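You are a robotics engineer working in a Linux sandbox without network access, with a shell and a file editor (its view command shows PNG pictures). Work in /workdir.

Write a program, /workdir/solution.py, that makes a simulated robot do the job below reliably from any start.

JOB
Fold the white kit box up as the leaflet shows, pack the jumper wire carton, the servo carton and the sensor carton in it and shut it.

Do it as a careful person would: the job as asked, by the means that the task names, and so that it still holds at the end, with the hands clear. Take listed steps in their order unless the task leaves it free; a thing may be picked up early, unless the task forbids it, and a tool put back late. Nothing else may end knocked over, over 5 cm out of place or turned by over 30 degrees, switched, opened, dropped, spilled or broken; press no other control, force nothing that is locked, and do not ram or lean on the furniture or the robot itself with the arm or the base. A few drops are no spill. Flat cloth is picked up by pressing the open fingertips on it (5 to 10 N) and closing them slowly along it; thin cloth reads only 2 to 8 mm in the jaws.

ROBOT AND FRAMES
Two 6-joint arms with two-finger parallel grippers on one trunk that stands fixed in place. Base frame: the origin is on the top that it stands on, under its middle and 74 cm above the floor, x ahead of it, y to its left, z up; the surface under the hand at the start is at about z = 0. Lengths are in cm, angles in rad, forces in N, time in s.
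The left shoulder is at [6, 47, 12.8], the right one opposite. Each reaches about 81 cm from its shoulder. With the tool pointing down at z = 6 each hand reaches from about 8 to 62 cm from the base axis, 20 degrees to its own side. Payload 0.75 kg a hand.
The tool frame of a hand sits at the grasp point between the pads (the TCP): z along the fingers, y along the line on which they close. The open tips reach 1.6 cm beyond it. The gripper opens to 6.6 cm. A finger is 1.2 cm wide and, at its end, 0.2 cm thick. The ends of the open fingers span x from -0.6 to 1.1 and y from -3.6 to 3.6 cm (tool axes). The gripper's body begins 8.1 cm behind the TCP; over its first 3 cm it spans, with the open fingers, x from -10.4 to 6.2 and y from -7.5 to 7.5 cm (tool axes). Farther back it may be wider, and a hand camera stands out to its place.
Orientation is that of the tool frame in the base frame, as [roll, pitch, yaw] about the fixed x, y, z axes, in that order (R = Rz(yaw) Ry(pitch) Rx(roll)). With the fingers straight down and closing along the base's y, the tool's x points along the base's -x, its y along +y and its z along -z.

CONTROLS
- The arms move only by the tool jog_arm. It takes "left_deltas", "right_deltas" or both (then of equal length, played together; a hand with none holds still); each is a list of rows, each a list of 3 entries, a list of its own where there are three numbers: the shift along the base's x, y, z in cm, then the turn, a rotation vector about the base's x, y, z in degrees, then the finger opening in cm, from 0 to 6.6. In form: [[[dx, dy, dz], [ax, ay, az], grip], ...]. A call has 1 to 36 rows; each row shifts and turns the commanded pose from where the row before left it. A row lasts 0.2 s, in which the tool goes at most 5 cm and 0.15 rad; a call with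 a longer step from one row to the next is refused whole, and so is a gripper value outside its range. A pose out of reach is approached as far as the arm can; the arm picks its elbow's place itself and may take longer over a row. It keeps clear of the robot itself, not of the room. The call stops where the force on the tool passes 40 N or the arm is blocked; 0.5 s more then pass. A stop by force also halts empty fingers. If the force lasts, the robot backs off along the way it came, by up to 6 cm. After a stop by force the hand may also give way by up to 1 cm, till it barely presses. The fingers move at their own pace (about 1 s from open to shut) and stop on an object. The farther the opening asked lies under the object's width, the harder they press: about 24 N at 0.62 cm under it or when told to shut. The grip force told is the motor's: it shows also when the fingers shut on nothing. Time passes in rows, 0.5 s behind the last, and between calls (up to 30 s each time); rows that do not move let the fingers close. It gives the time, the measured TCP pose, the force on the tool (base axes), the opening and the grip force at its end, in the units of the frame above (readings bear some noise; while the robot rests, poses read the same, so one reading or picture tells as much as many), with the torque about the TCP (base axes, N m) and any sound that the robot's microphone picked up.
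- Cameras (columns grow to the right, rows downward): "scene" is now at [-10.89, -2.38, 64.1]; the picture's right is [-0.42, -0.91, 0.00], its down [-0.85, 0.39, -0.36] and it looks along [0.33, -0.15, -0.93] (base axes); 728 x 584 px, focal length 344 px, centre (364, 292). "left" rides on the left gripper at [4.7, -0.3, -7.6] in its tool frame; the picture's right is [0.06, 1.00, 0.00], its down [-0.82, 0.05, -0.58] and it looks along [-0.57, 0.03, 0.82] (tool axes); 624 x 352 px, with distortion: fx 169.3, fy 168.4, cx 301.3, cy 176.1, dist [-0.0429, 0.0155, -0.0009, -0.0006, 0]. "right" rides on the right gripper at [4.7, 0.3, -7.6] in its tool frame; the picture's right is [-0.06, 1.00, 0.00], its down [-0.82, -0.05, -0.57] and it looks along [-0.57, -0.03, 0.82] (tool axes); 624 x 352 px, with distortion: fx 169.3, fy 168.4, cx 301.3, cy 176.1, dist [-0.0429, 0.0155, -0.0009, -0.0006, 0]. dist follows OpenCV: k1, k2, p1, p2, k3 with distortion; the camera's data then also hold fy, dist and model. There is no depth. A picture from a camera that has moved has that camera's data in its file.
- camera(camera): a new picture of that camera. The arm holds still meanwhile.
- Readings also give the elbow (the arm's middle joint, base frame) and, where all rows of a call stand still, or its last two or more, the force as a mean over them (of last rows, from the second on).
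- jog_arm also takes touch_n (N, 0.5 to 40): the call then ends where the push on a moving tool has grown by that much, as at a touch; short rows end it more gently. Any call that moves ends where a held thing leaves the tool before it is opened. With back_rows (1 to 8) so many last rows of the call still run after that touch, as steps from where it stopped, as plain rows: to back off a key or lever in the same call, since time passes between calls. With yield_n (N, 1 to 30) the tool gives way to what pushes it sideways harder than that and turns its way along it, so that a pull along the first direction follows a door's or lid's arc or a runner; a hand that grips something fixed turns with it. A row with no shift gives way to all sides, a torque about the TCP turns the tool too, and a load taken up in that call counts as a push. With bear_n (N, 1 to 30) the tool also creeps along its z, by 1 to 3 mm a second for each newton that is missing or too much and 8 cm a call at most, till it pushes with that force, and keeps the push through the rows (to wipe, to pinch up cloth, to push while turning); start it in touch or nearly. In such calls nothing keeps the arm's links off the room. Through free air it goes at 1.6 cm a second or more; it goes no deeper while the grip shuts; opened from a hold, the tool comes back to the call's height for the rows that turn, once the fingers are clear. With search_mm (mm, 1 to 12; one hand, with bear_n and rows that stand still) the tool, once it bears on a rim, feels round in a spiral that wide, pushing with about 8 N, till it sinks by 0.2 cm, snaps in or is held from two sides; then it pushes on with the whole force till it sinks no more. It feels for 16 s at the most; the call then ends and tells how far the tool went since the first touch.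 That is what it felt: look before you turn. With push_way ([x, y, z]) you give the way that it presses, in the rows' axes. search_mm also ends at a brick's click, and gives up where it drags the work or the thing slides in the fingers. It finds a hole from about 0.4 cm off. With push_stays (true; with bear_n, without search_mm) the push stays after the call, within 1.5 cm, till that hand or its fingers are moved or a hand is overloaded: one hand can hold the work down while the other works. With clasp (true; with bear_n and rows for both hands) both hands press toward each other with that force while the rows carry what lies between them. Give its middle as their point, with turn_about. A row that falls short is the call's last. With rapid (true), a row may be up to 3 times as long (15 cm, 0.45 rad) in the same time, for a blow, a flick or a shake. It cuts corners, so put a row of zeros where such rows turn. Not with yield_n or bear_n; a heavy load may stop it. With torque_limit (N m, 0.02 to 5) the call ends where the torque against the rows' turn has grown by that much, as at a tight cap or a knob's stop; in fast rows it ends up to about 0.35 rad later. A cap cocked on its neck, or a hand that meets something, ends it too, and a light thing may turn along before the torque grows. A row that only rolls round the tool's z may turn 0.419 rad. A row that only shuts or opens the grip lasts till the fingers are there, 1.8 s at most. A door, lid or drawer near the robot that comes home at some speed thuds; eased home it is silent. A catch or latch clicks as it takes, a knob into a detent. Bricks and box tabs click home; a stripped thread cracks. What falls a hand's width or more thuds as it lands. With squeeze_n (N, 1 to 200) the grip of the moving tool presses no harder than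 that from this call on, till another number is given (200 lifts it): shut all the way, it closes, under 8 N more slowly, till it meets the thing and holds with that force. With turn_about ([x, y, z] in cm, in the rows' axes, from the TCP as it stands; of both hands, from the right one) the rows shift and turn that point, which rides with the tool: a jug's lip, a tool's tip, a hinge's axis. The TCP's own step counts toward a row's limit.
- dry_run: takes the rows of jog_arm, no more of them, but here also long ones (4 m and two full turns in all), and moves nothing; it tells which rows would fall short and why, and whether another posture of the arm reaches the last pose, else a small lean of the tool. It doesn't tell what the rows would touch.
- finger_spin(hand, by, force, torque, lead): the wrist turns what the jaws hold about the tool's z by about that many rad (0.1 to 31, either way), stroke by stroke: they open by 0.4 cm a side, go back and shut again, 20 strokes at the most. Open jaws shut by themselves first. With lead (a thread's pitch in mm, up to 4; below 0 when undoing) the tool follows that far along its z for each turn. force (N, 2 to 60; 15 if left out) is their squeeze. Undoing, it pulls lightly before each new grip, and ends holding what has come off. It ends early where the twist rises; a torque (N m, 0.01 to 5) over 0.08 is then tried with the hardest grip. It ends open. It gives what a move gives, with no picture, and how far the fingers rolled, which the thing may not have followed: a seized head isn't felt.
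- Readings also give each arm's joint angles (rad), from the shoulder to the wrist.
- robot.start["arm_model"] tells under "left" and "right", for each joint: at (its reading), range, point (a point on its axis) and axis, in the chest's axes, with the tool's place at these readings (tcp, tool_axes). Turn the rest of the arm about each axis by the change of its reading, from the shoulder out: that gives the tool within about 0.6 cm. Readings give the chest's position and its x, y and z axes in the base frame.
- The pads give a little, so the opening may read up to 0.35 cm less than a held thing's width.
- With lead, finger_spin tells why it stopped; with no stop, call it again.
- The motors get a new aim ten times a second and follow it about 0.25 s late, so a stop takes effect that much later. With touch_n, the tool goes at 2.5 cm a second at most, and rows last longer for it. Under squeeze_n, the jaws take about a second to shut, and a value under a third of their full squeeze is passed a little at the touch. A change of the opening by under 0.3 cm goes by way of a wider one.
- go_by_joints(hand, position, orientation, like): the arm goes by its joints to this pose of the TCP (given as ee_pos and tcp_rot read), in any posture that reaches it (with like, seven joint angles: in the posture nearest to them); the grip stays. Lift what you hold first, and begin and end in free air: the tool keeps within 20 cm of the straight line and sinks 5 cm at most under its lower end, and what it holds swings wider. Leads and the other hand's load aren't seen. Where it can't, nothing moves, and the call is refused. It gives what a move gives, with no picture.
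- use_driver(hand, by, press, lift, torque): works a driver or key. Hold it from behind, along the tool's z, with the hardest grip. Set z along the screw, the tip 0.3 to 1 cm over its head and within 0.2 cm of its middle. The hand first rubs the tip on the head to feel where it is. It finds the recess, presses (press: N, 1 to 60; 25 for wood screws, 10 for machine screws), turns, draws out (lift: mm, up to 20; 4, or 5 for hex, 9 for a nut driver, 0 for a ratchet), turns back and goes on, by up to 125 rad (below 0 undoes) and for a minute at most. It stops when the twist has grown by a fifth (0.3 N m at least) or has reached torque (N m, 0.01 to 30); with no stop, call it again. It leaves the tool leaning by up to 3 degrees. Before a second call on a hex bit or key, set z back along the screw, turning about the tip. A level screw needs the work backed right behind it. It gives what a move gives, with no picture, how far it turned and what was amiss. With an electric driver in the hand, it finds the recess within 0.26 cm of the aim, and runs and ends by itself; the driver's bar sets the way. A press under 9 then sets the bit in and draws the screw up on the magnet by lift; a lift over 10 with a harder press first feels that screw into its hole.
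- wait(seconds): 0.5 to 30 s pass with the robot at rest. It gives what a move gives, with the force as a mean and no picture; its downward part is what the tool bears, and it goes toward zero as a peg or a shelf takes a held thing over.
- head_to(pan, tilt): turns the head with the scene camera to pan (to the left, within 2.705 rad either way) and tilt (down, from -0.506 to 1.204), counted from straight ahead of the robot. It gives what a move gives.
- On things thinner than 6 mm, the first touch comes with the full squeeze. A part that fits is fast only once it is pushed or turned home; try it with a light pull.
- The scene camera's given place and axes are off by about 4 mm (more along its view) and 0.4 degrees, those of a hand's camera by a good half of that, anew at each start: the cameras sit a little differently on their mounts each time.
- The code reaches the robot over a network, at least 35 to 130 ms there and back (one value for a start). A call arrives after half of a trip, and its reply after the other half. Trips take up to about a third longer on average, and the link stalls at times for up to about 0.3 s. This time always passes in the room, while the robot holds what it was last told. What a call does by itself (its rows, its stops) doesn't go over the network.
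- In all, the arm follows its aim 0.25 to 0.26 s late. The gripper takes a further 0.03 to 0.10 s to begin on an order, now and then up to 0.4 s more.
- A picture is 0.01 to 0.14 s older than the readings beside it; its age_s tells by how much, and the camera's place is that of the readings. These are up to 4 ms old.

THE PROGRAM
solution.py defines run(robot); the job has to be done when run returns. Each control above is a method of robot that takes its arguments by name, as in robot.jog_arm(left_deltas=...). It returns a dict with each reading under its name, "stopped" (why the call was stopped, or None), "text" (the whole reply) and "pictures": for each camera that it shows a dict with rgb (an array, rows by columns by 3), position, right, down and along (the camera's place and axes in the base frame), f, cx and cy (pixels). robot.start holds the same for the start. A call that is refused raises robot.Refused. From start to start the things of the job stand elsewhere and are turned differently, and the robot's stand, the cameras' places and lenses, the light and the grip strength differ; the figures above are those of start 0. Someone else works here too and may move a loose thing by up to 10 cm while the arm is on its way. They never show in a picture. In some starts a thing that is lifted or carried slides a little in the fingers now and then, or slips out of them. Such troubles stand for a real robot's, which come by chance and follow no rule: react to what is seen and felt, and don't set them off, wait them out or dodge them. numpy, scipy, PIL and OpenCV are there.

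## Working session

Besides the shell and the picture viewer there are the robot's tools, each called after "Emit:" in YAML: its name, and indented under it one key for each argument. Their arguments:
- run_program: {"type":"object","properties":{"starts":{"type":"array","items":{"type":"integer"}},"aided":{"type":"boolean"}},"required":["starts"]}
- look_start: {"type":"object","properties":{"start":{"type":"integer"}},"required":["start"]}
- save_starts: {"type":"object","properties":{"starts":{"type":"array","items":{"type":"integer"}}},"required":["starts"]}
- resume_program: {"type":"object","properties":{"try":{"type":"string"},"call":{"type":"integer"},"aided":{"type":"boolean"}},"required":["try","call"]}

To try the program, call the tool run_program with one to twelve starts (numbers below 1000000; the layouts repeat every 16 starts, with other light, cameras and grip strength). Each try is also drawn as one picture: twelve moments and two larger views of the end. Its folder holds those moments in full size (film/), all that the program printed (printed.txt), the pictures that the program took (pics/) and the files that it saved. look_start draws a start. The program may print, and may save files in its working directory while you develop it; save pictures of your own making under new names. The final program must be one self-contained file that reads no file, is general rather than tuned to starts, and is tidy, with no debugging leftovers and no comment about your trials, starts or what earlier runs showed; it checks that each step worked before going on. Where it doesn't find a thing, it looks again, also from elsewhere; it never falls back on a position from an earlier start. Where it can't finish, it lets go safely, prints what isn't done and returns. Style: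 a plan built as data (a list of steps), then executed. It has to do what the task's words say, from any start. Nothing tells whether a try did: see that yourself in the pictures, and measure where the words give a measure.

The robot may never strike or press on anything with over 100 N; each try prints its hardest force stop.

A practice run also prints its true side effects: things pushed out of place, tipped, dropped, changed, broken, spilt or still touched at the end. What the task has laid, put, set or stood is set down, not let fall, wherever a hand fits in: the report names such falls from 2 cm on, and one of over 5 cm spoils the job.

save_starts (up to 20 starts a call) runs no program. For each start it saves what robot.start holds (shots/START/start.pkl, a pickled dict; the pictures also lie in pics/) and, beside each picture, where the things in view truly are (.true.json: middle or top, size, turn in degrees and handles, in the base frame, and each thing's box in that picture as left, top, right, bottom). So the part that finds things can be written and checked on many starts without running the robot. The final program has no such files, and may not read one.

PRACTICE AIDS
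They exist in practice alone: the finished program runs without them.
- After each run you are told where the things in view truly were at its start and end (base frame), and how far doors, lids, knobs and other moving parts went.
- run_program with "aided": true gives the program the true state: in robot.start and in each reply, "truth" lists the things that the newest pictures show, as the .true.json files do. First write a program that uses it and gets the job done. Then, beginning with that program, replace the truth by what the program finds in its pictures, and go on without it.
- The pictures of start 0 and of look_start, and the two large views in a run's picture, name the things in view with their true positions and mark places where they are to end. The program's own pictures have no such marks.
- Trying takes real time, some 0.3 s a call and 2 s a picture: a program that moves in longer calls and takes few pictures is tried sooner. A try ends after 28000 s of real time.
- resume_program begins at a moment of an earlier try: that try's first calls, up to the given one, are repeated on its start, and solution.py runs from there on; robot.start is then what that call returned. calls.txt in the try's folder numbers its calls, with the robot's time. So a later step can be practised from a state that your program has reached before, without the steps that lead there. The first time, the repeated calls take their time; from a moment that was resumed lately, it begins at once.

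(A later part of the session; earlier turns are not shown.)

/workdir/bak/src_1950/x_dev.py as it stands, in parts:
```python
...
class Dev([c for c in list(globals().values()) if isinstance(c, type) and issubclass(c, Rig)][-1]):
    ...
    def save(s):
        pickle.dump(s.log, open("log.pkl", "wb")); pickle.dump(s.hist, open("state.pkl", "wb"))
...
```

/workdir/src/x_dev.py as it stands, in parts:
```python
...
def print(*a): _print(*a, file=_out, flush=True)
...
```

```bash
cd /workdir && cmp solution.py bak/final1.py && wc -l solution.py && ls runs | tail -15 && ls runs/079_start96 runs/079_start96/film
```

```text
2230 solution.py
078_start90
078_start93
078_start95
079_start101
079_start102
079_start103
079_start104
079_start107
079_start108
079_start110
079_start121
079_start127
079_start96
079_start97
079_start99
runs/079_start96:
calls.txt
film
film.png
pics
printed.txt
solution.py

runs/079_start96/film:
00_0s.png
01_55s.png
02_136s.png
03_198s.png
04_307s.png
05_432s.png
06_646s.png
07_737s.png
08_822s.png
09_963s.png
10_1046s.png
11_1160s.png
```

```bash
cd /workdir && python3 -c "
from PIL import Image
import glob
for f in sorted(glob.glob('runs/079_start96/film/*'))[-2:]+['runs/079_start96/film.png']:
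    print(f, Image.open(f).size)
" && cat runs/079_start96/printed.txt | tail -20 && ls runs/079_start96/pics | tail -5 && ls runs/079_start96/pics | wc -l
```

```text
runs/079_start96/film/10_1046s.png (640, 400)
runs/079_start96/film/11_1160s.png (640, 400)
runs/079_start96/film.png (1280, 1000)
Trouble with the near side: a move was stopped (stopped in row 6 (right hand): the force on the tool passed its limit at 40 N (the readings are from after the stop); the commanded pose is now the measured one).
The box is folded, packed and shut.
442_left.png
459_right.json
459_right.png
482_scene.json
482_scene.png
188
```

View /workdir/runs/079_start96/film.png

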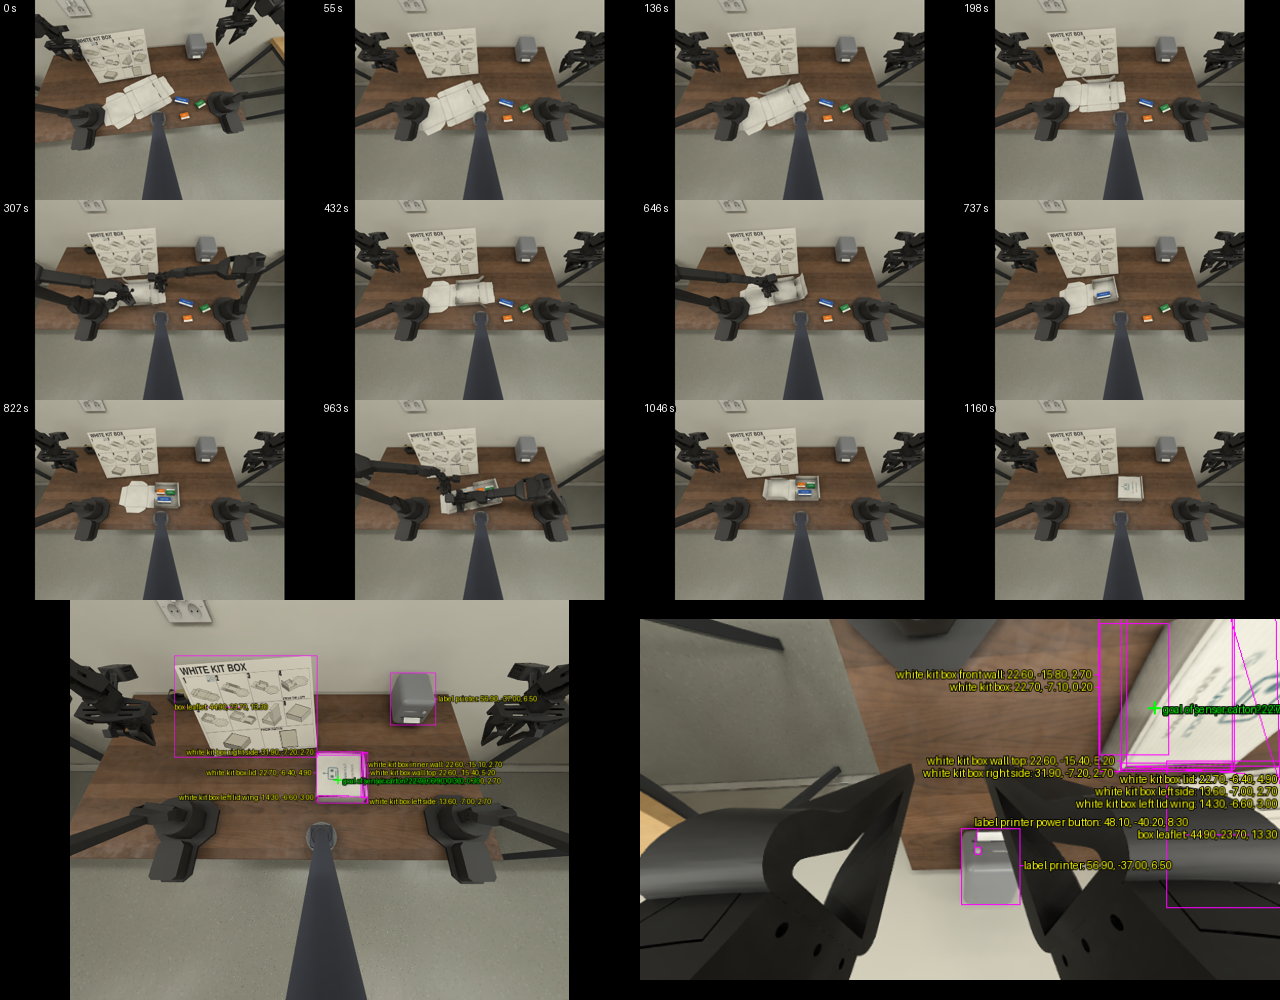

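```bash
cd /workdir && cat > sheet079.py <<'EOF'
import glob, sys, os
from PIL import Image, ImageDraw
run=sys.argv[1]
dirs=sorted(glob.glob(f'runs/{run}_start*'), key=lambda d:int(d.split('start')[1]))
W,H=400,250
tiles=[]
for d in dirs:
    sc=sorted(glob.glob(d+'/pics/*_scene.png'), key=lambda f:int(os.path.basename(f).split('_')[0]))
    row=[]
    for f in (sc[-2], sc[-1]):
        im=Image.open(f).convert('RGB').crop((164,190,564,440)).resize((W,H))
        ImageDraw.Draw(im).text((4,4), d.split('/')[1]+' '+os.path.basename(f), fill=(255,255,0))
        row.append(im)
    tiles.append(row)
n=len(tiles)
S=Image.new('RGB',(4*W,((n+1)//2)*H))
for i,row in enumerate(tiles):
    for j,im in enumerate(row):
        S.paste(im,(((i%2)*2+j)*W,(i//2)*H))
S.save(f'sheet_{run}.png')
EOF
python3 sheet079.py 079
```

```text
(no output)
```

View /workdir/sheet_079.png

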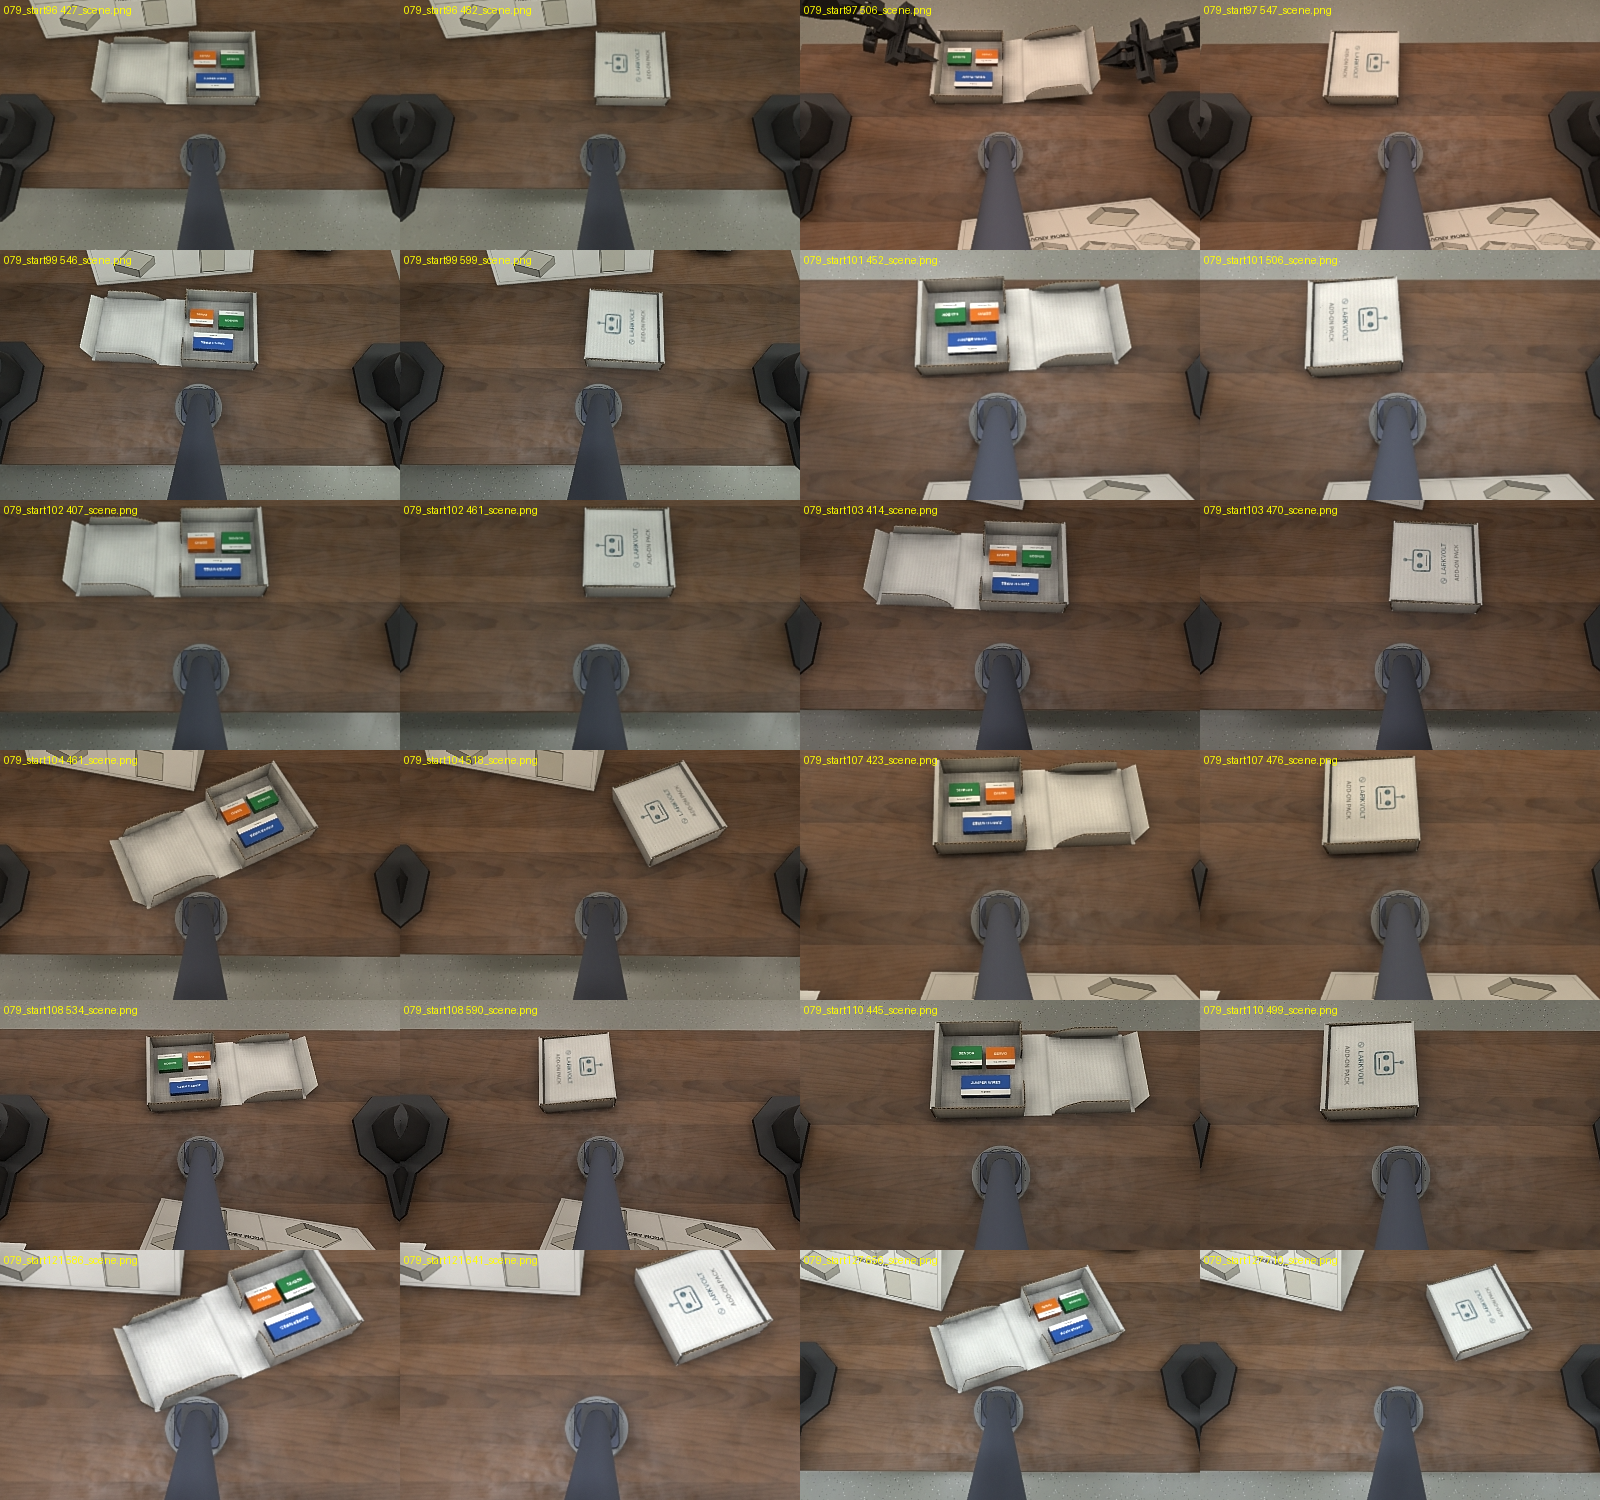

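```bash
cd /workdir && mkdir -p bak/c9 && cp src/* bak/c9/ 2>/dev/null; wc -l src/*.py; cat mk; cat src/10_geom.py src/15_box.py
```

```text
   123 src/10_geom.py
   105 src/15_box.py
   141 src/20_view.py
    49 src/22_cartons.py
   156 src/25_belief.py
    99 src/28_survey.py
   183 src/30_room.py
   202 src/40_rig.py
    53 src/45_site.py
   184 src/50_hands.py
   168 src/55_place.py
   261 src/58_job.py
   324 src/60_steps.py
   168 src/70_pack.py
    52 src/90_main.py
    94 src/x_dev.py
  2362 total
#!/bin/bash
# ./mk [eN] = dev build ; ./mk final = clean build
cd /workdir
if [ "$1" = final ]; then cat src/[0-9][0-9]_*.py | grep -v '# DEV$' | sed 's/  # REAL$//' > solution.py
else (cat src/[0-9][0-9]_*.py | grep -v '# REAL$'; cat src/x_dev.py; [ -n "$1" ] && cat exp/$1.py) > solution.py; fi
python3 -m py_compile solution.py
"""Folds the kit box, packs the three cartons in it and shuts it.

Lengths are in cm, angles in degrees (joint angles in rad), forces in N.
"""
import itertools
import math
import re
from collections import Counter, defaultdict, namedtuple
from contextlib import suppress

import cv2
import numpy as np
from scipy import ndimage, sparse, spatial
from scipy.spatial.transform import Rotation

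# ---------------------------------------------------------------- geometry

X, Y, Z = np.eye(3)
DEG = math.pi / 180
Pose = namedtuple("Pose", "p R grip")


class Trouble(Exception):
    """A step can't be done."""


def vec(*parts):
    return np.array(parts, float)


def norm(v):
    return float(np.linalg.norm(v))


def unit(v):
    return np.asarray(v, float) / norm(v)


def rotmat(v):
    return cv2.Rodrigues(np.asarray(v, float))[0]


def rotvec(R):
    return Rotation.from_matrix(R).as_rotvec()


def turn(axis, degrees):
    return rotmat(unit(axis) * degrees * DEG)


def frame(z, y):
    """The axes with this z whose y lies nearest to the given one."""
    z = unit(z)
    y = unit(y - z * np.dot(y, z))
    return np.column_stack([np.cross(y, z), y, z])


def twist(axis, point):
    """How space moves for each degree of a turn about the axis through the point."""
    return np.r_[np.cross(point, axis), axis] * DEG


def twists(R, point):
    """The twists of shifts along three axes and of turns about them."""
    return np.array([np.r_[a, 0, 0, 0] for a in R.T] + [twist(a, point) for a in R.T])


# ---------------------------------------------------------------- the arms' links

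HANDS = ("left", "right")
SIDE = {"left": -1, "right": 1}
UPPER, FORE, HAND, CRANK = 30.6, 30.0, 20.0, 0.197
LOWEST = vec(-3.0, -1.78, 0.4, -3.0, 0.12, -3.0)
HIGHEST = vec(3.0, 1.19, 3.05, 3.0, 2.15, 3.0)
Chain = namedtuple("Chain", "p R axes points")


def shoulder(hand):
    return vec(6, -47 * SIDE[hand], 12.8)


def chain(hand, q):
    """The tool's place and the joints' axes at these joint angles."""
    s, base = SIDE[hand], shoulder(hand)
    swing = rotmat(s * q[0] * Z)
    elbow = base + UPPER * swing @ rotmat((q[1] + CRANK) * Y) @ Z
    fore = swing @ rotmat((q[1] + q[2]) * Y)
    wrist = elbow + FORE * fore @ Z
    rolled = fore @ rotmat(s * q[3] * Z)
    R = rolled @ rotmat(q[4] * Y) @ rotmat(s * q[5] * Z)
    axes = np.array([s * Z, swing @ Y, swing @ Y, s * fore @ Z, rolled @ Y, s * R @ Z])
    return Chain(wrist + HAND * R @ Z, R, axes, np.array([base, base, elbow, wrist, wrist, wrist]))


def posture(hand, p, R):
    """Joint angles, elbow and wrist for one or many poses of the tool, with the arm stretched if out of reach."""
    s, wrist = SIDE[hand], p - HAND * R[..., 2]
    x, y, z = np.moveaxis(wrist - shoulder(hand), -1, 0)
    swing, radius = np.arctan2(y, x), np.hypot(x, y)
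    bend = np.arccos(np.clip((radius ** 2 + z ** 2 - UPPER ** 2 - FORE ** 2) / (2 * UPPER * FORE), -1, 1))
    lean = np.arctan2(radius, z) - np.arctan2(FORE * np.sin(bend), UPPER + FORE * np.cos(bend))
    out = np.stack([np.cos(swing), np.sin(swing), 0 * swing], -1)
    upper, under, fore = (out * np.sin(a)[..., None] + Z * np.cos(a)[..., None]
                          for a in (lean, lean + bend + math.pi / 2, lean + bend))
    M = np.stack([under, out[..., [1, 0, 2]] * (-1, 1, 0), fore], -2) @ R
    q = np.stack([s * swing, lean - CRANK, bend + CRANK, s * np.arctan2(M[..., 1, 2], M[..., 0, 2]),
                  np.arccos(np.clip(M[..., 2, 2], -1, 1)), s * np.arctan2(M[..., 2, 1], -M[..., 2, 0])], -1)
    return q, shoulder(hand) + UPPER * upper, wrist


def joints(hand, p, R):
    return posture(hand, p, R)[0]


def spare(q):
    """By how much these joint angles stay within their ranges."""
    return np.minimum(q - LOWEST, HIGHEST - q).min(-1)


def levers(links, point):
    """How far the point goes for each rad of each joint, a column for each."""
    return np.cross(links.axes, point - links.points).T


# ---------------------------------------------------------------- the box

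HALF = 0.15  # half the card's thickness
Panel = namedtuple("Panel", "parent at axis outline")


def mirrored(outline):
    return [(-x, y) for x, y in outline[::-1]]


def die_cut():
    """The flat blank, x to the right and y toward the lid. Each panel hangs on its parent by a crease."""
    def across(parent, y, way, half):
        return Panel(parent, vec(0, y, 0), way * X, half + mirrored(half))

    cut = {
        "floor": across(None, 0, 1, [(9.15, -8.65), (9.15, 8.65)]),
        "front": across("floor", -8.65, -1, [(9.15, -13.76), (9.15, -8.65)]),
        "top": across("front", -13.76, -1, [(8.85, -14.45), (8.85, -13.76)]),
        "inner": across("top", -14.45, -1, [(3.35, -19.25), (3.35, -19.5), (6.7, -19.5), (6.7, -19.25),
                                            (8.55, -19.25), (8.85, -14.45)]),
        "back": across("floor", 8.65, 1, [(9.15, 8.65), (9.15, 13.74)]),
        "lid": across("back", 13.74, 1, [(8.7, 13.74), (8.7, 30.04)]),
        "flap": across("lid", 30.04, 1, [(8.2, 30.04), (7.0, 34.26)]),
    }
    for s, flip in ((1, list), (-1, mirrored)):
        side = named("side", s)
        cut[side] = Panel("floor", 9.15 * s * X, -s * Y,
                          flip([(9.15, -8.31), (14.26, -8.31), (14.26, 8.31), (9.15, 8.31)]))
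        cut[named("front ear", s)] = Panel(side, -8.31 * Y, -X, flip(
            [(9.4, -14.2), (13.1, -14.2), (14.05, -12.5), (14.05, -8.31), (9.4, -8.31)]))
        cut[named("back ear", s)] = Panel(side, 8.31 * Y, X, flip(
            [(9.4, 8.31), (14.05, 8.31), (14.05, 12.3), (13.1, 14.05), (9.4, 14.05)]))
        cut[named("wing", s)] = Panel("lid", 8.7 * s * X, -s * Y, flip(
            [(8.7, 14.4), (9.9, 15.0), (10.9, 15.9), (11.85, 17.3), (12.75, 19.1), (12.75, 27.8), (8.7, 29.4)]))
    return cut


def named(part, s):
    return ("right " if s > 0 else "left ") + part


def lineage(name):
    return [name] + lineage(PANELS[name].parent) if name else []


def rim_points(step=0.4):
    """Points along the panels' edges: panel's number, place and outward direction."""
    rows = []
    for i, panel in enumerate(PANELS.values()):
        corners = np.array([(x, y, 0) for x, y in panel.outline])
        for a, b in zip(corners, np.roll(corners, -1, 0)):
            n = int(norm(b - a) / step)
            rows += [(i, a + (b - a) * (k + 0.5) / n, np.cross(unit(b - a), Z)) for k in range(n * (n > 1))]
    return [np.array(column) for column in zip(*rows)]


PANELS = die_cut()
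NAMES = list(PANELS)
FOLDS = NAMES[1:]
CARRIES = np.array([[fold in lineage(name) for fold in FOLDS] for name in NAMES])
RIM_PANEL, RIM_AT, RIM_OUT = rim_points()
RIM_BROWN = (RIM_OUT[:, 0] * np.sign(RIM_AT[:, 0]) > 0.7) & ~np.isin(RIM_PANEL, [NAMES.index(n) for n in ("floor", "lid")])
SHELLS = {name: np.vstack([np.vstack([RIM_AT[RIM_PANEL == i], [(x, y, 0) for x, y in PANELS[name].outline]]) + z * Z
                           for z in (-HALF, HALF)]) for i, name in enumerate(NAMES)}


class Box:
    """The box at a place on the table, with its creases at given angles."""

    def __init__(self, x, y, yaw, folds=None):
        self.place, self.centre, self.yaw, self.R = vec(x, y, yaw), vec(x, y, 0), yaw, turn(Z, yaw)
        self.folds = {**dict.fromkeys(FOLDS, 0.0), **(folds or {})}
        self.lid_angle = self.folds["back"] + self.folds["lid"]  # from flat on the table, 180 when shut
        self.frames = {"floor": (self.R, vec(x, y, HALF))}
        for name in FOLDS:
            panel = PANELS[name]
            R, t = self.frames[panel.parent]
            bent = turn(panel.axis, self.folds[name])
            self.frames[name] = (R @ bent, t + R @ (panel.at - bent @ panel.at))

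    def folded(self, folds):
        return Box(*self.place, {**self.folds, **folds})

    def at(self, point):
        """A point given in the box's axes, from the table under the floor's middle."""
        return self.centre + np.asarray(point, float) @ self.R.T

    def own(self, point):
        return (point - self.centre) @ self.R

    def on(self, name, point):
        """Where a point of the flat blank's panel is now."""
        R, t = self.frames[name]
        return np.asarray(point, float) @ R.T + t

    def corners(self, name, z=0.0):
        return self.on(name, [(x, y, z) for x, y in PANELS[name].outline])

    def twists(self):
        """The twists of its x, y and yaw, then of its creases."""
        hinges = [twist(self.frames[n][0] @ PANELS[n].axis, self.on(n, PANELS[n].at)) for n in FOLDS]
        return np.vstack([twists(np.eye(3), self.centre)[[0, 1, 5]], hinges])
```

```bash
cd /workdir && cat src/60_steps.py
```

```text
# ---------------------------------------------------------------- folding the walls

SCOOPS = [(1.1, 6), (1.25, 9), (1, 2), (1.25, 6), (1.1, 9)]  # for each try, the push's factor and the force on the table


class Step:
    """A step tells the ways to do each of its parts, the shapes that the box passes on the way, and those in which it
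    may be left. It is judged by what the box then looks like."""

    def shapes(self, site):
        return []

    def outcomes(self, site):
        return []

    def bulk(self, site):
        """The folds with which the step makes the box harder to move."""
        return {}


def with_holders(site, ways, holders, worse=0.05):
    """Each way of a working hand, joined with those poses of the other hand that hold the card and leave it room.
    Each pose is worth so much less than the one before."""
    joined, panels = [], panel_solids(site.box)
    holders = [(hand, [pose, lifted(pose, 6)], 2.7 + off_things(hand, pose, panels)) for hand, pose in holders]
    for way in ways:
        (worker, work), = way.poses.items()
        for k, (hand, held, free) in enumerate(holder for holder in holders if holder[0] != worker):
            room = min(between_hands({worker: pose, hand: held[0]}) for pose in work)
            joined.append(Way(**{**vars(way), "poses": {worker: work, hand: held}, "hand": worker, "held": held[0],
                                 "worth": min(way.worth - worse * k, 2 * room, free)}))
    return joined


class Bend(Step):
    """A panel is lifted off the table and bent over so far that it springs back to where it should rest."""

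    LIFT = [2, 5, 10, 17, 25, 33, 41, 49]
    PUSHES = [11, 11, 11.5, 11.5, 10.5, 9, 7, 5]
    SPLAY = -38  # the table bends a side's ears outward
    # Where the other hand holds the card down, and how it leans; the nearer to the crease the better.
    HOLDS = {"side": [(4, 38, 10), (4, 32, 10)],
             "wing": [(2, 44, 15), (3.2, 32, 15), (5.2, 32, 10), (5.2, 44, 10)],
             "flap": [(22.7, 44, 0), (21.2, 38, 0), (20, 32, 0)]}

    def __init__(self, part, s, crease, width, top, seconds, rest):
        self.part, self.s, self.crease, self.width = part, s, crease, width
        self.top, self.seconds, self.rest = top, seconds, rest
        self.out = s * X if s else Y

    def __str__(self):
        return "the " + {1: "far ", -1: "near ", 0: ""}[self.s] + self.part

    def done(self, job):
        return (job.site.fold(self.part, self.s) > self.rest - 14 or job.box.lid_angle > 25
                or any(job.box.folds[ear] > 70 for ear in self.ears(job.site)))

    def ears(self, site):
        return [name for name in FOLDS if PANELS[name].parent == site.name(self.part, self.s)]

    def shapes(self, site):
        return [{site.name(self.part, self.s): angle} for angle in (12, 45, 90)]

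    def outcomes(self, site):
        return [{site.name(self.part, self.s): angle} for angle in (0, 20, 40, 60) if angle < self.rest - 14]

    def bulk(self, site):
        ears = {ear: self.SPLAY for ear in self.ears(site)}
        return ears and {site.name(self.part, self.s): 90, **ears}

    def axes(self, way, lean):
        along = way.along * (lean - 7)
        return slant(way.yaw, self.s * lean, along) if self.s else slant(way.yaw, 0, lean)

    def pose(self, site, way, degrees, beyond):
        """The pose that has the outer fingertip under the panel."""
        point = swing(way.hinge, self.out, degrees, self.width + beyond, 0.1)
        return site.pose(point, self.axes(way, way.lean), 3.0 if degrees < 103 else 2.2, self.out)

    def parts(self, job):
        site, ways = job.site, []
        for hand, offset, lean, flip in itertools.product((site.back, site.front), (0, 4), (26, 16), (0, 180)):
            end = site.end(hand)
            if self.s:
                v = 23.3 + 0.7 * offset * end if self.part == "wing" else offset * end
                way = Way({}, hinge=vec(self.crease * self.s, v, HALF), yaw=90 * end + flip, along=0.6 * end, lean=lean)
                spots = [(-u * self.s, v, tilt, -away * self.s) for u, tilt, away in self.HOLDS[self.part]]
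            elif end > 0:
                way = Way({}, hinge=vec(offset, self.crease, HALF), yaw=180 + flip, along=0, lean=lean)
                spots = [(offset, *hold) for hold in self.HOLDS[self.part]]
            else:
                continue
            edges = [swing(way.hinge, self.out, angle, self.width + 0.6) for angle in (0, self.LIFT[-1])]
            work = [site.pose(edge, self.axes(way, 7), OPEN, self.out) for edge in edges]
            work += [self.pose(site, way, *at) for at in ((40, 1.5), (4, 1), (80, -0.9), (self.top, -0.9))]
            way.poses, way.worth = {hand: work}, AMPLE - offset / 40 - (26 - lean) / 30 - flip / 900
            holders = [(other(hand), pressing(site, other(hand), *spot)) for spot in spots]
            ways += with_holders(site, [way], holders, 0.05 if self.part == "side" else 0.25)
        return [ways]

    def do(self, job, way):
        def pose(degrees, beyond=-0.9):
            return self.pose(job.site, way, degrees, beyond)

        hand, name, along = way.hand, job.site.name(self.part, self.s), np.cross(Z, self.out)
        job.press(other(hand), way.held, 6 * self.out, 21)
        way.hinge = way.hinge + along * ((job.fingertip(other(hand)) - way.hinge) @ along)
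        edge = [swing(way.hinge, self.out, angle, self.width) for angle in [0] + self.LIFT]
        pushes = np.array([-push * swing(0, self.out, angle / 2, 1) for angle, push in zip(self.LIFT, self.PUSHES)])
        for more, down in SCOOPS:
            start = max(4, job.box.folds[name] - 12)
            if start < 10:
                job.scoop(hand, edge, more * pushes, self.out, self.axes(way, 7), down)
                job.stroke(hand, pose(40, 1.5), pose(20, 1.2), step=1.5)
            else:
                job.travel(hand, pose(start, 2))
            job.stroke(hand, pose(start, 1), *map(pose, np.arange(start, 100, 8)), pose(100))
            job.look(hand, [{name: 0}, {name: 92}])
            job.show("scooped")  # DEV
            if job.box.folds[name] > 35:
                break
            job.lift(hand)
        else:
            raise Trouble("its edge can't be caught")
        job.stroke(hand, *map(pose, np.linspace(106, self.top, 8)))
        for _ in range(7):
            tip = job.fingertip(hand, self.out) - way.hinge
            short = self.top - 3 - math.degrees(math.atan2(tip[2], tip @ self.out))
            job.show(f"over {-short:.1f}", hand, finger=self.out)  # DEV
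            if short < 0 or job.strain() > 33:
                break
            job.bear(hand, 3.5 * job.site.R @ swing(0, self.out, self.top + 90, 1))
        job.call("wait", seconds=self.seconds)
        job.assume({name: self.rest - 0.6 * max(short, 0)})
        job.assume({ear: self.SPLAY for ear in self.ears(job.site)}, 5)
        back = 0.45 * self.top
        job.stroke(hand, *map(pose, np.linspace(self.top - 10, back, 6)), pose(back, 1.5), step=2)
        job.park(hand)
        job.lift(other(hand), 6)


class Ear(Step):
    """An ear is pinched and turned about its crease."""

    TOP, SECONDS = 150, 20

    def __init__(self, s, end):
        self.s, self.end, self.part = s, end, "back ear" if end > 0 else "front ear"

    def __str__(self):
        return "the " + ("far " if self.s > 0 else "near ") + self.part

    def done(self, job):
        return job.site.fold(self.part, self.s) > 70

    def pose(self, site, way, degrees, grip, side=89):
        ear = named(self.part, self.s)
        shape = Box(0, 0, 0, {named("side", self.s): side, ear: degrees})
        axes = shape.frames[ear][0] @ frame(-self.s * X, -self.s * self.end * way.flip * Z)
        return site.pose(shape.on(ear, (12.1 * self.s, 12.4 * self.end, 0)), axes, grip)

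    def parts(self, job):
        site, ways = job.site, []
        for hand, flip in itertools.product(HANDS, (1, -1)):
            way = Way({}, AMPLE - 0.1 * (flip < 0) - 0.2 * (site.end(hand) != self.end), flip=flip)
            angles = np.linspace(site.fold(self.part, self.s), self.TOP, 7)
            way.poses = {hand: [self.pose(site, way, angle, 2.6) for angle in angles]}
            ways.append(way)
        spots = {site.front: [(-3 * self.s, -11.2, 32), (-3 * self.s, -17, 32), (-5 * self.s, -17, 44)],
                 site.back: [(-3 * self.s, 11.2, 20), (-3 * self.s, 18, 20), (-5 * self.s, 24, 32)]}
        return [with_holders(site, ways, [(hand, pressing(site, hand, *spot)) for hand in HANDS for spot in spots[hand]])]

    def do(self, job, way):
        def pose(degrees, grip=0):
            return self.pose(job.site, way, degrees, grip)

        hand, name, side = way.hand, job.site.name(self.part, self.s), job.site.name("side", self.s)
        job.press(other(hand), way.held)
        job.belief.loosen({name: 2 + 5 * len(job.mishaps[str(self)]), side: 2})
        job.hover(hand, pose(job.box.folds[name], 4.6), 4)
        start = job.box.folds[name]
        job.pinch(hand, self.pose(job.site, way, start, 4.6, job.box.folds[side]))
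        job.assume({name: 10}, 20)
        job.stroke(hand, *map(pose, np.linspace(start + 10, self.TOP, 18)), step=1.2)
        job.call("wait", seconds=self.SECONDS)
        job.show("top", hand)  # DEV
        if not job.has_card(hand):
            raise Trouble("it has slipped out")
        job.assume({name: 90, side: 90}, 2)
        job.stroke(hand, *map(pose, np.linspace(self.TOP - 10, 90, 6)), *[pose(90, 2.6)] * 3, lifted(pose(90, 2.6), 4), step=1.2)
        job.park(hand)
        job.lift(other(hand), 6)


def front(wall, top, inner):
    return {"front": wall, "top": top, "inner": inner}


def on_inner_wall(u, folds, along, under=0.2):
    """The point on the inner wall's outer face, so far from its crease."""
    return Box(0, 0, 0, front(*folds)).on("inner", (u, -14.45 - along, -under))


def front_ways(site, stops):
    """The ways to work at the front, through stops of place, lean and opening, with the floor held down."""
    ways = [Way({site.front: [site.pose(vec(0, v, z), slant(yaw, 0, lean), grip, -Y) for v, z, lean, grip in stops]},
                AMPLE - yaw / 900, yaw=yaw) for yaw in (0, 180)]
    return with_holders(site, ways, [(site.back, pressing(site, site.back, 0, 5, lean)) for lean in (22, 28, 34)])


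class RaiseFront(Step):
    """The front wall is raised by the inner wall's edge, so that the crease under the top strip gives way first."""

    LIFT = [(0, 0, 0), (0, 1, 1), (0, 2.5, 2.5), (0, 5, 5), (1, 9, 9), (4, 13, 13), (9, 20, 14), (15, 32, 14), (22, 48, 14),
            (28, 62, 14)]
    PUSHES = [9, 9, 9, 8.5, 6.5, 5, 4, 4, 4]
    OVER = [(0, 5, 2), (8, 14, 4), (20, 22, 8), (41, 34, 12), (60, 48, 14), (76, 62, 14), (86, 72, 14)]

    def __str__(self):
        return "the front wall"

    def done(self, job):
        return job.box.folds["front"] > 25

    def shapes(self, site):
        return [front(28, 62, 14), front(4, 13, 13)]

    def outcomes(self, site):
        return [front(0, 0, 0), front(39, 31, 0)]

    def parts(self, job):
        return [front_ways(job.site, [(-20, 0.1, -7, OPEN), (-11, 9, -7, OPEN), (-17, 9.5, -28, 3),
                                      (-20.6, 0.7, -28, 3), (-6, 11, -28, 3)])]

    def do(self, job, way):
        def pose(point):
            return job.site.pose(point, slant(way.yaw, 0, -28), 3, -Y)

        hand = way.hand
        job.press(other(hand), way.held, -5 * Y, 20)
        u = job.fingertip(other(hand))[0]
        over = [on_inner_wall(u, folds, max(3.8, 4.15 - 0.2 * k)) for k, folds in enumerate(self.OVER)]
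        edge = [on_inner_wall(u, folds, 4.95, 0) for folds in self.LIFT]
        for more, down in SCOOPS:
            job.scoop(hand, edge, more * np.outer(self.PUSHES, Y), -Y, slant(way.yaw, 0, -7), down)
            job.stroke(hand, *[pose(vec(u, v, z)) for v, z in ((-17, 9.5), (-20.5, 5.5), (-20.6, 0.7))], step=2)
            job.show("ajar")  # DEV
            job.stroke(hand, *map(pose, over))
            job.look(hand, [front(0, 0, 0), front(89, 66, 10)])
            job.show("scooped")  # DEV
            if job.box.folds["front"] > 45:
                break
            job.lift(hand)
        else:
            raise Trouble("its edge can't be caught")
        job.call("wait", seconds=2)
        job.assume(front(39, 31, 0))
        job.stroke(hand, *map(pose, over[:1:-1]), step=1.5)
        job.lift(hand, 4)
        job.park(hand)
        job.lift(other(hand), 6)


class RollFront(Step):
    """One finger backs the front wall while the other turns the inner wall in over the ears. Both walls are then
    pinched low down and rocked till the tabs click into the floor."""

    # The three creases, then how far from its crease the inner wall is pushed.
    ROLL = [(70, 55, 12, 4), (86, 80, 15, 3.8), (86, 95, 25, 3.5), (86, 95, 48, 3.2), (86, 92, 62, 3.2)]
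    ROCKS = [(-4, 7, -6, 10), (-6, 10, -6, 13), (-6, 12, -8, 14), (-8, 14, -10, 14)]  # the leans, for each new pinch

    def __str__(self):
        return "the inner wall"

    def done(self, job):
        return job.box.folds["inner"] > 80

    def outcomes(self, site):
        return [front(39, 31, 0), front(52, 56, 32), front(52, 56, 58)]

    def parts(self, job):
        return [front_ways(job.site, [(-18.5, 3.5, -25, 4.4), (-9.7, 3.4, -25, 5.8), (-9.3, 3, -6, 2.8), (-9, 2.8, 0, 4.2),
                                      (-9, 1.6, 5, 4.2), (-9, 1.4, -12, 1), (-9, 1.4, 12, 1)])]

    def do(self, job, way):
        def roll(wall, top, inner, along):
            inner = max(inner, now[2])
            tip = on_inner_wall(u, (wall, top, inner), along)
            lean = np.interp(wall + top + inner, (206, 229, 240), (25, 17, 6))
            gap = 5.8 if wall + inner > 65 else 4.4
            if wall > 65 and top + inner > 100:
                gap = np.clip((tip[1] + 9.05 + 3.5 / math.tan(wall * DEG)) / math.cos(lean * DEG), 1.2, 5)
            return job.site.pose(tip, slant(way.yaw, 0, -lean), gap, Y)

        def low(grip, lean, z=1.4):
            return job.site.pose(vec(u, -9.0 + max(grip, 1.4) / 2, z), slant(way.yaw, 0, lean), grip)

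        hand, clicks = way.hand, job.clicks
        job.press(other(hand), way.held)
        u, now = job.fingertip(other(hand))[0], [job.box.folds[name] for name in front(0, 0, 0)]
        job.travel(hand, roll(now[0] - 16, now[1] - 10, 0, 4))
        job.look(hand)
        job.assume(front(52, 56, max(45, now[2])), 10)
        for stop in [(*now, 4)] + self.ROLL:
            job.stroke(hand, roll(*stop), step=0.6)
            job.show(str(np.round(stop)), hand, finger=Y)  # DEV
        job.stroke(hand, *[low(4.2, 0, 2.8)] * 3, *[low(4.2, 5)] * 2)
        job.stroke(hand, *[low(grip, 5) for grip in (3.4, 2.6, 1.8, 1.0, 0, 0)])
        job.show("shut", hand)  # DEV
        for leans in self.ROCKS:
            for lean in leans:
                if job.clicks == clicks:
                    job.stroke(hand, *[low(0, lean)] * 2)
                    job.show(f"rock {lean}", hand)  # DEV
            if job.clicks > clicks:
                job.assume(front(90, 85, 95), 2)
                break
            eased = job.arms[hand].gap + 0.8
            job.stroke(hand, *[low(eased, 5, job.fingertip(hand)[2])] * 3, *[low(eased, 5, 1.2)] * 2, *[low(0, 5, 1.2)] * 4)
            job.show("again", hand)  # DEV
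        job.stroke(hand, *[low(3, 0)] * 4, low(3, 0, 7.5))
        job.park(hand)
        job.lift(other(hand), 6)
```

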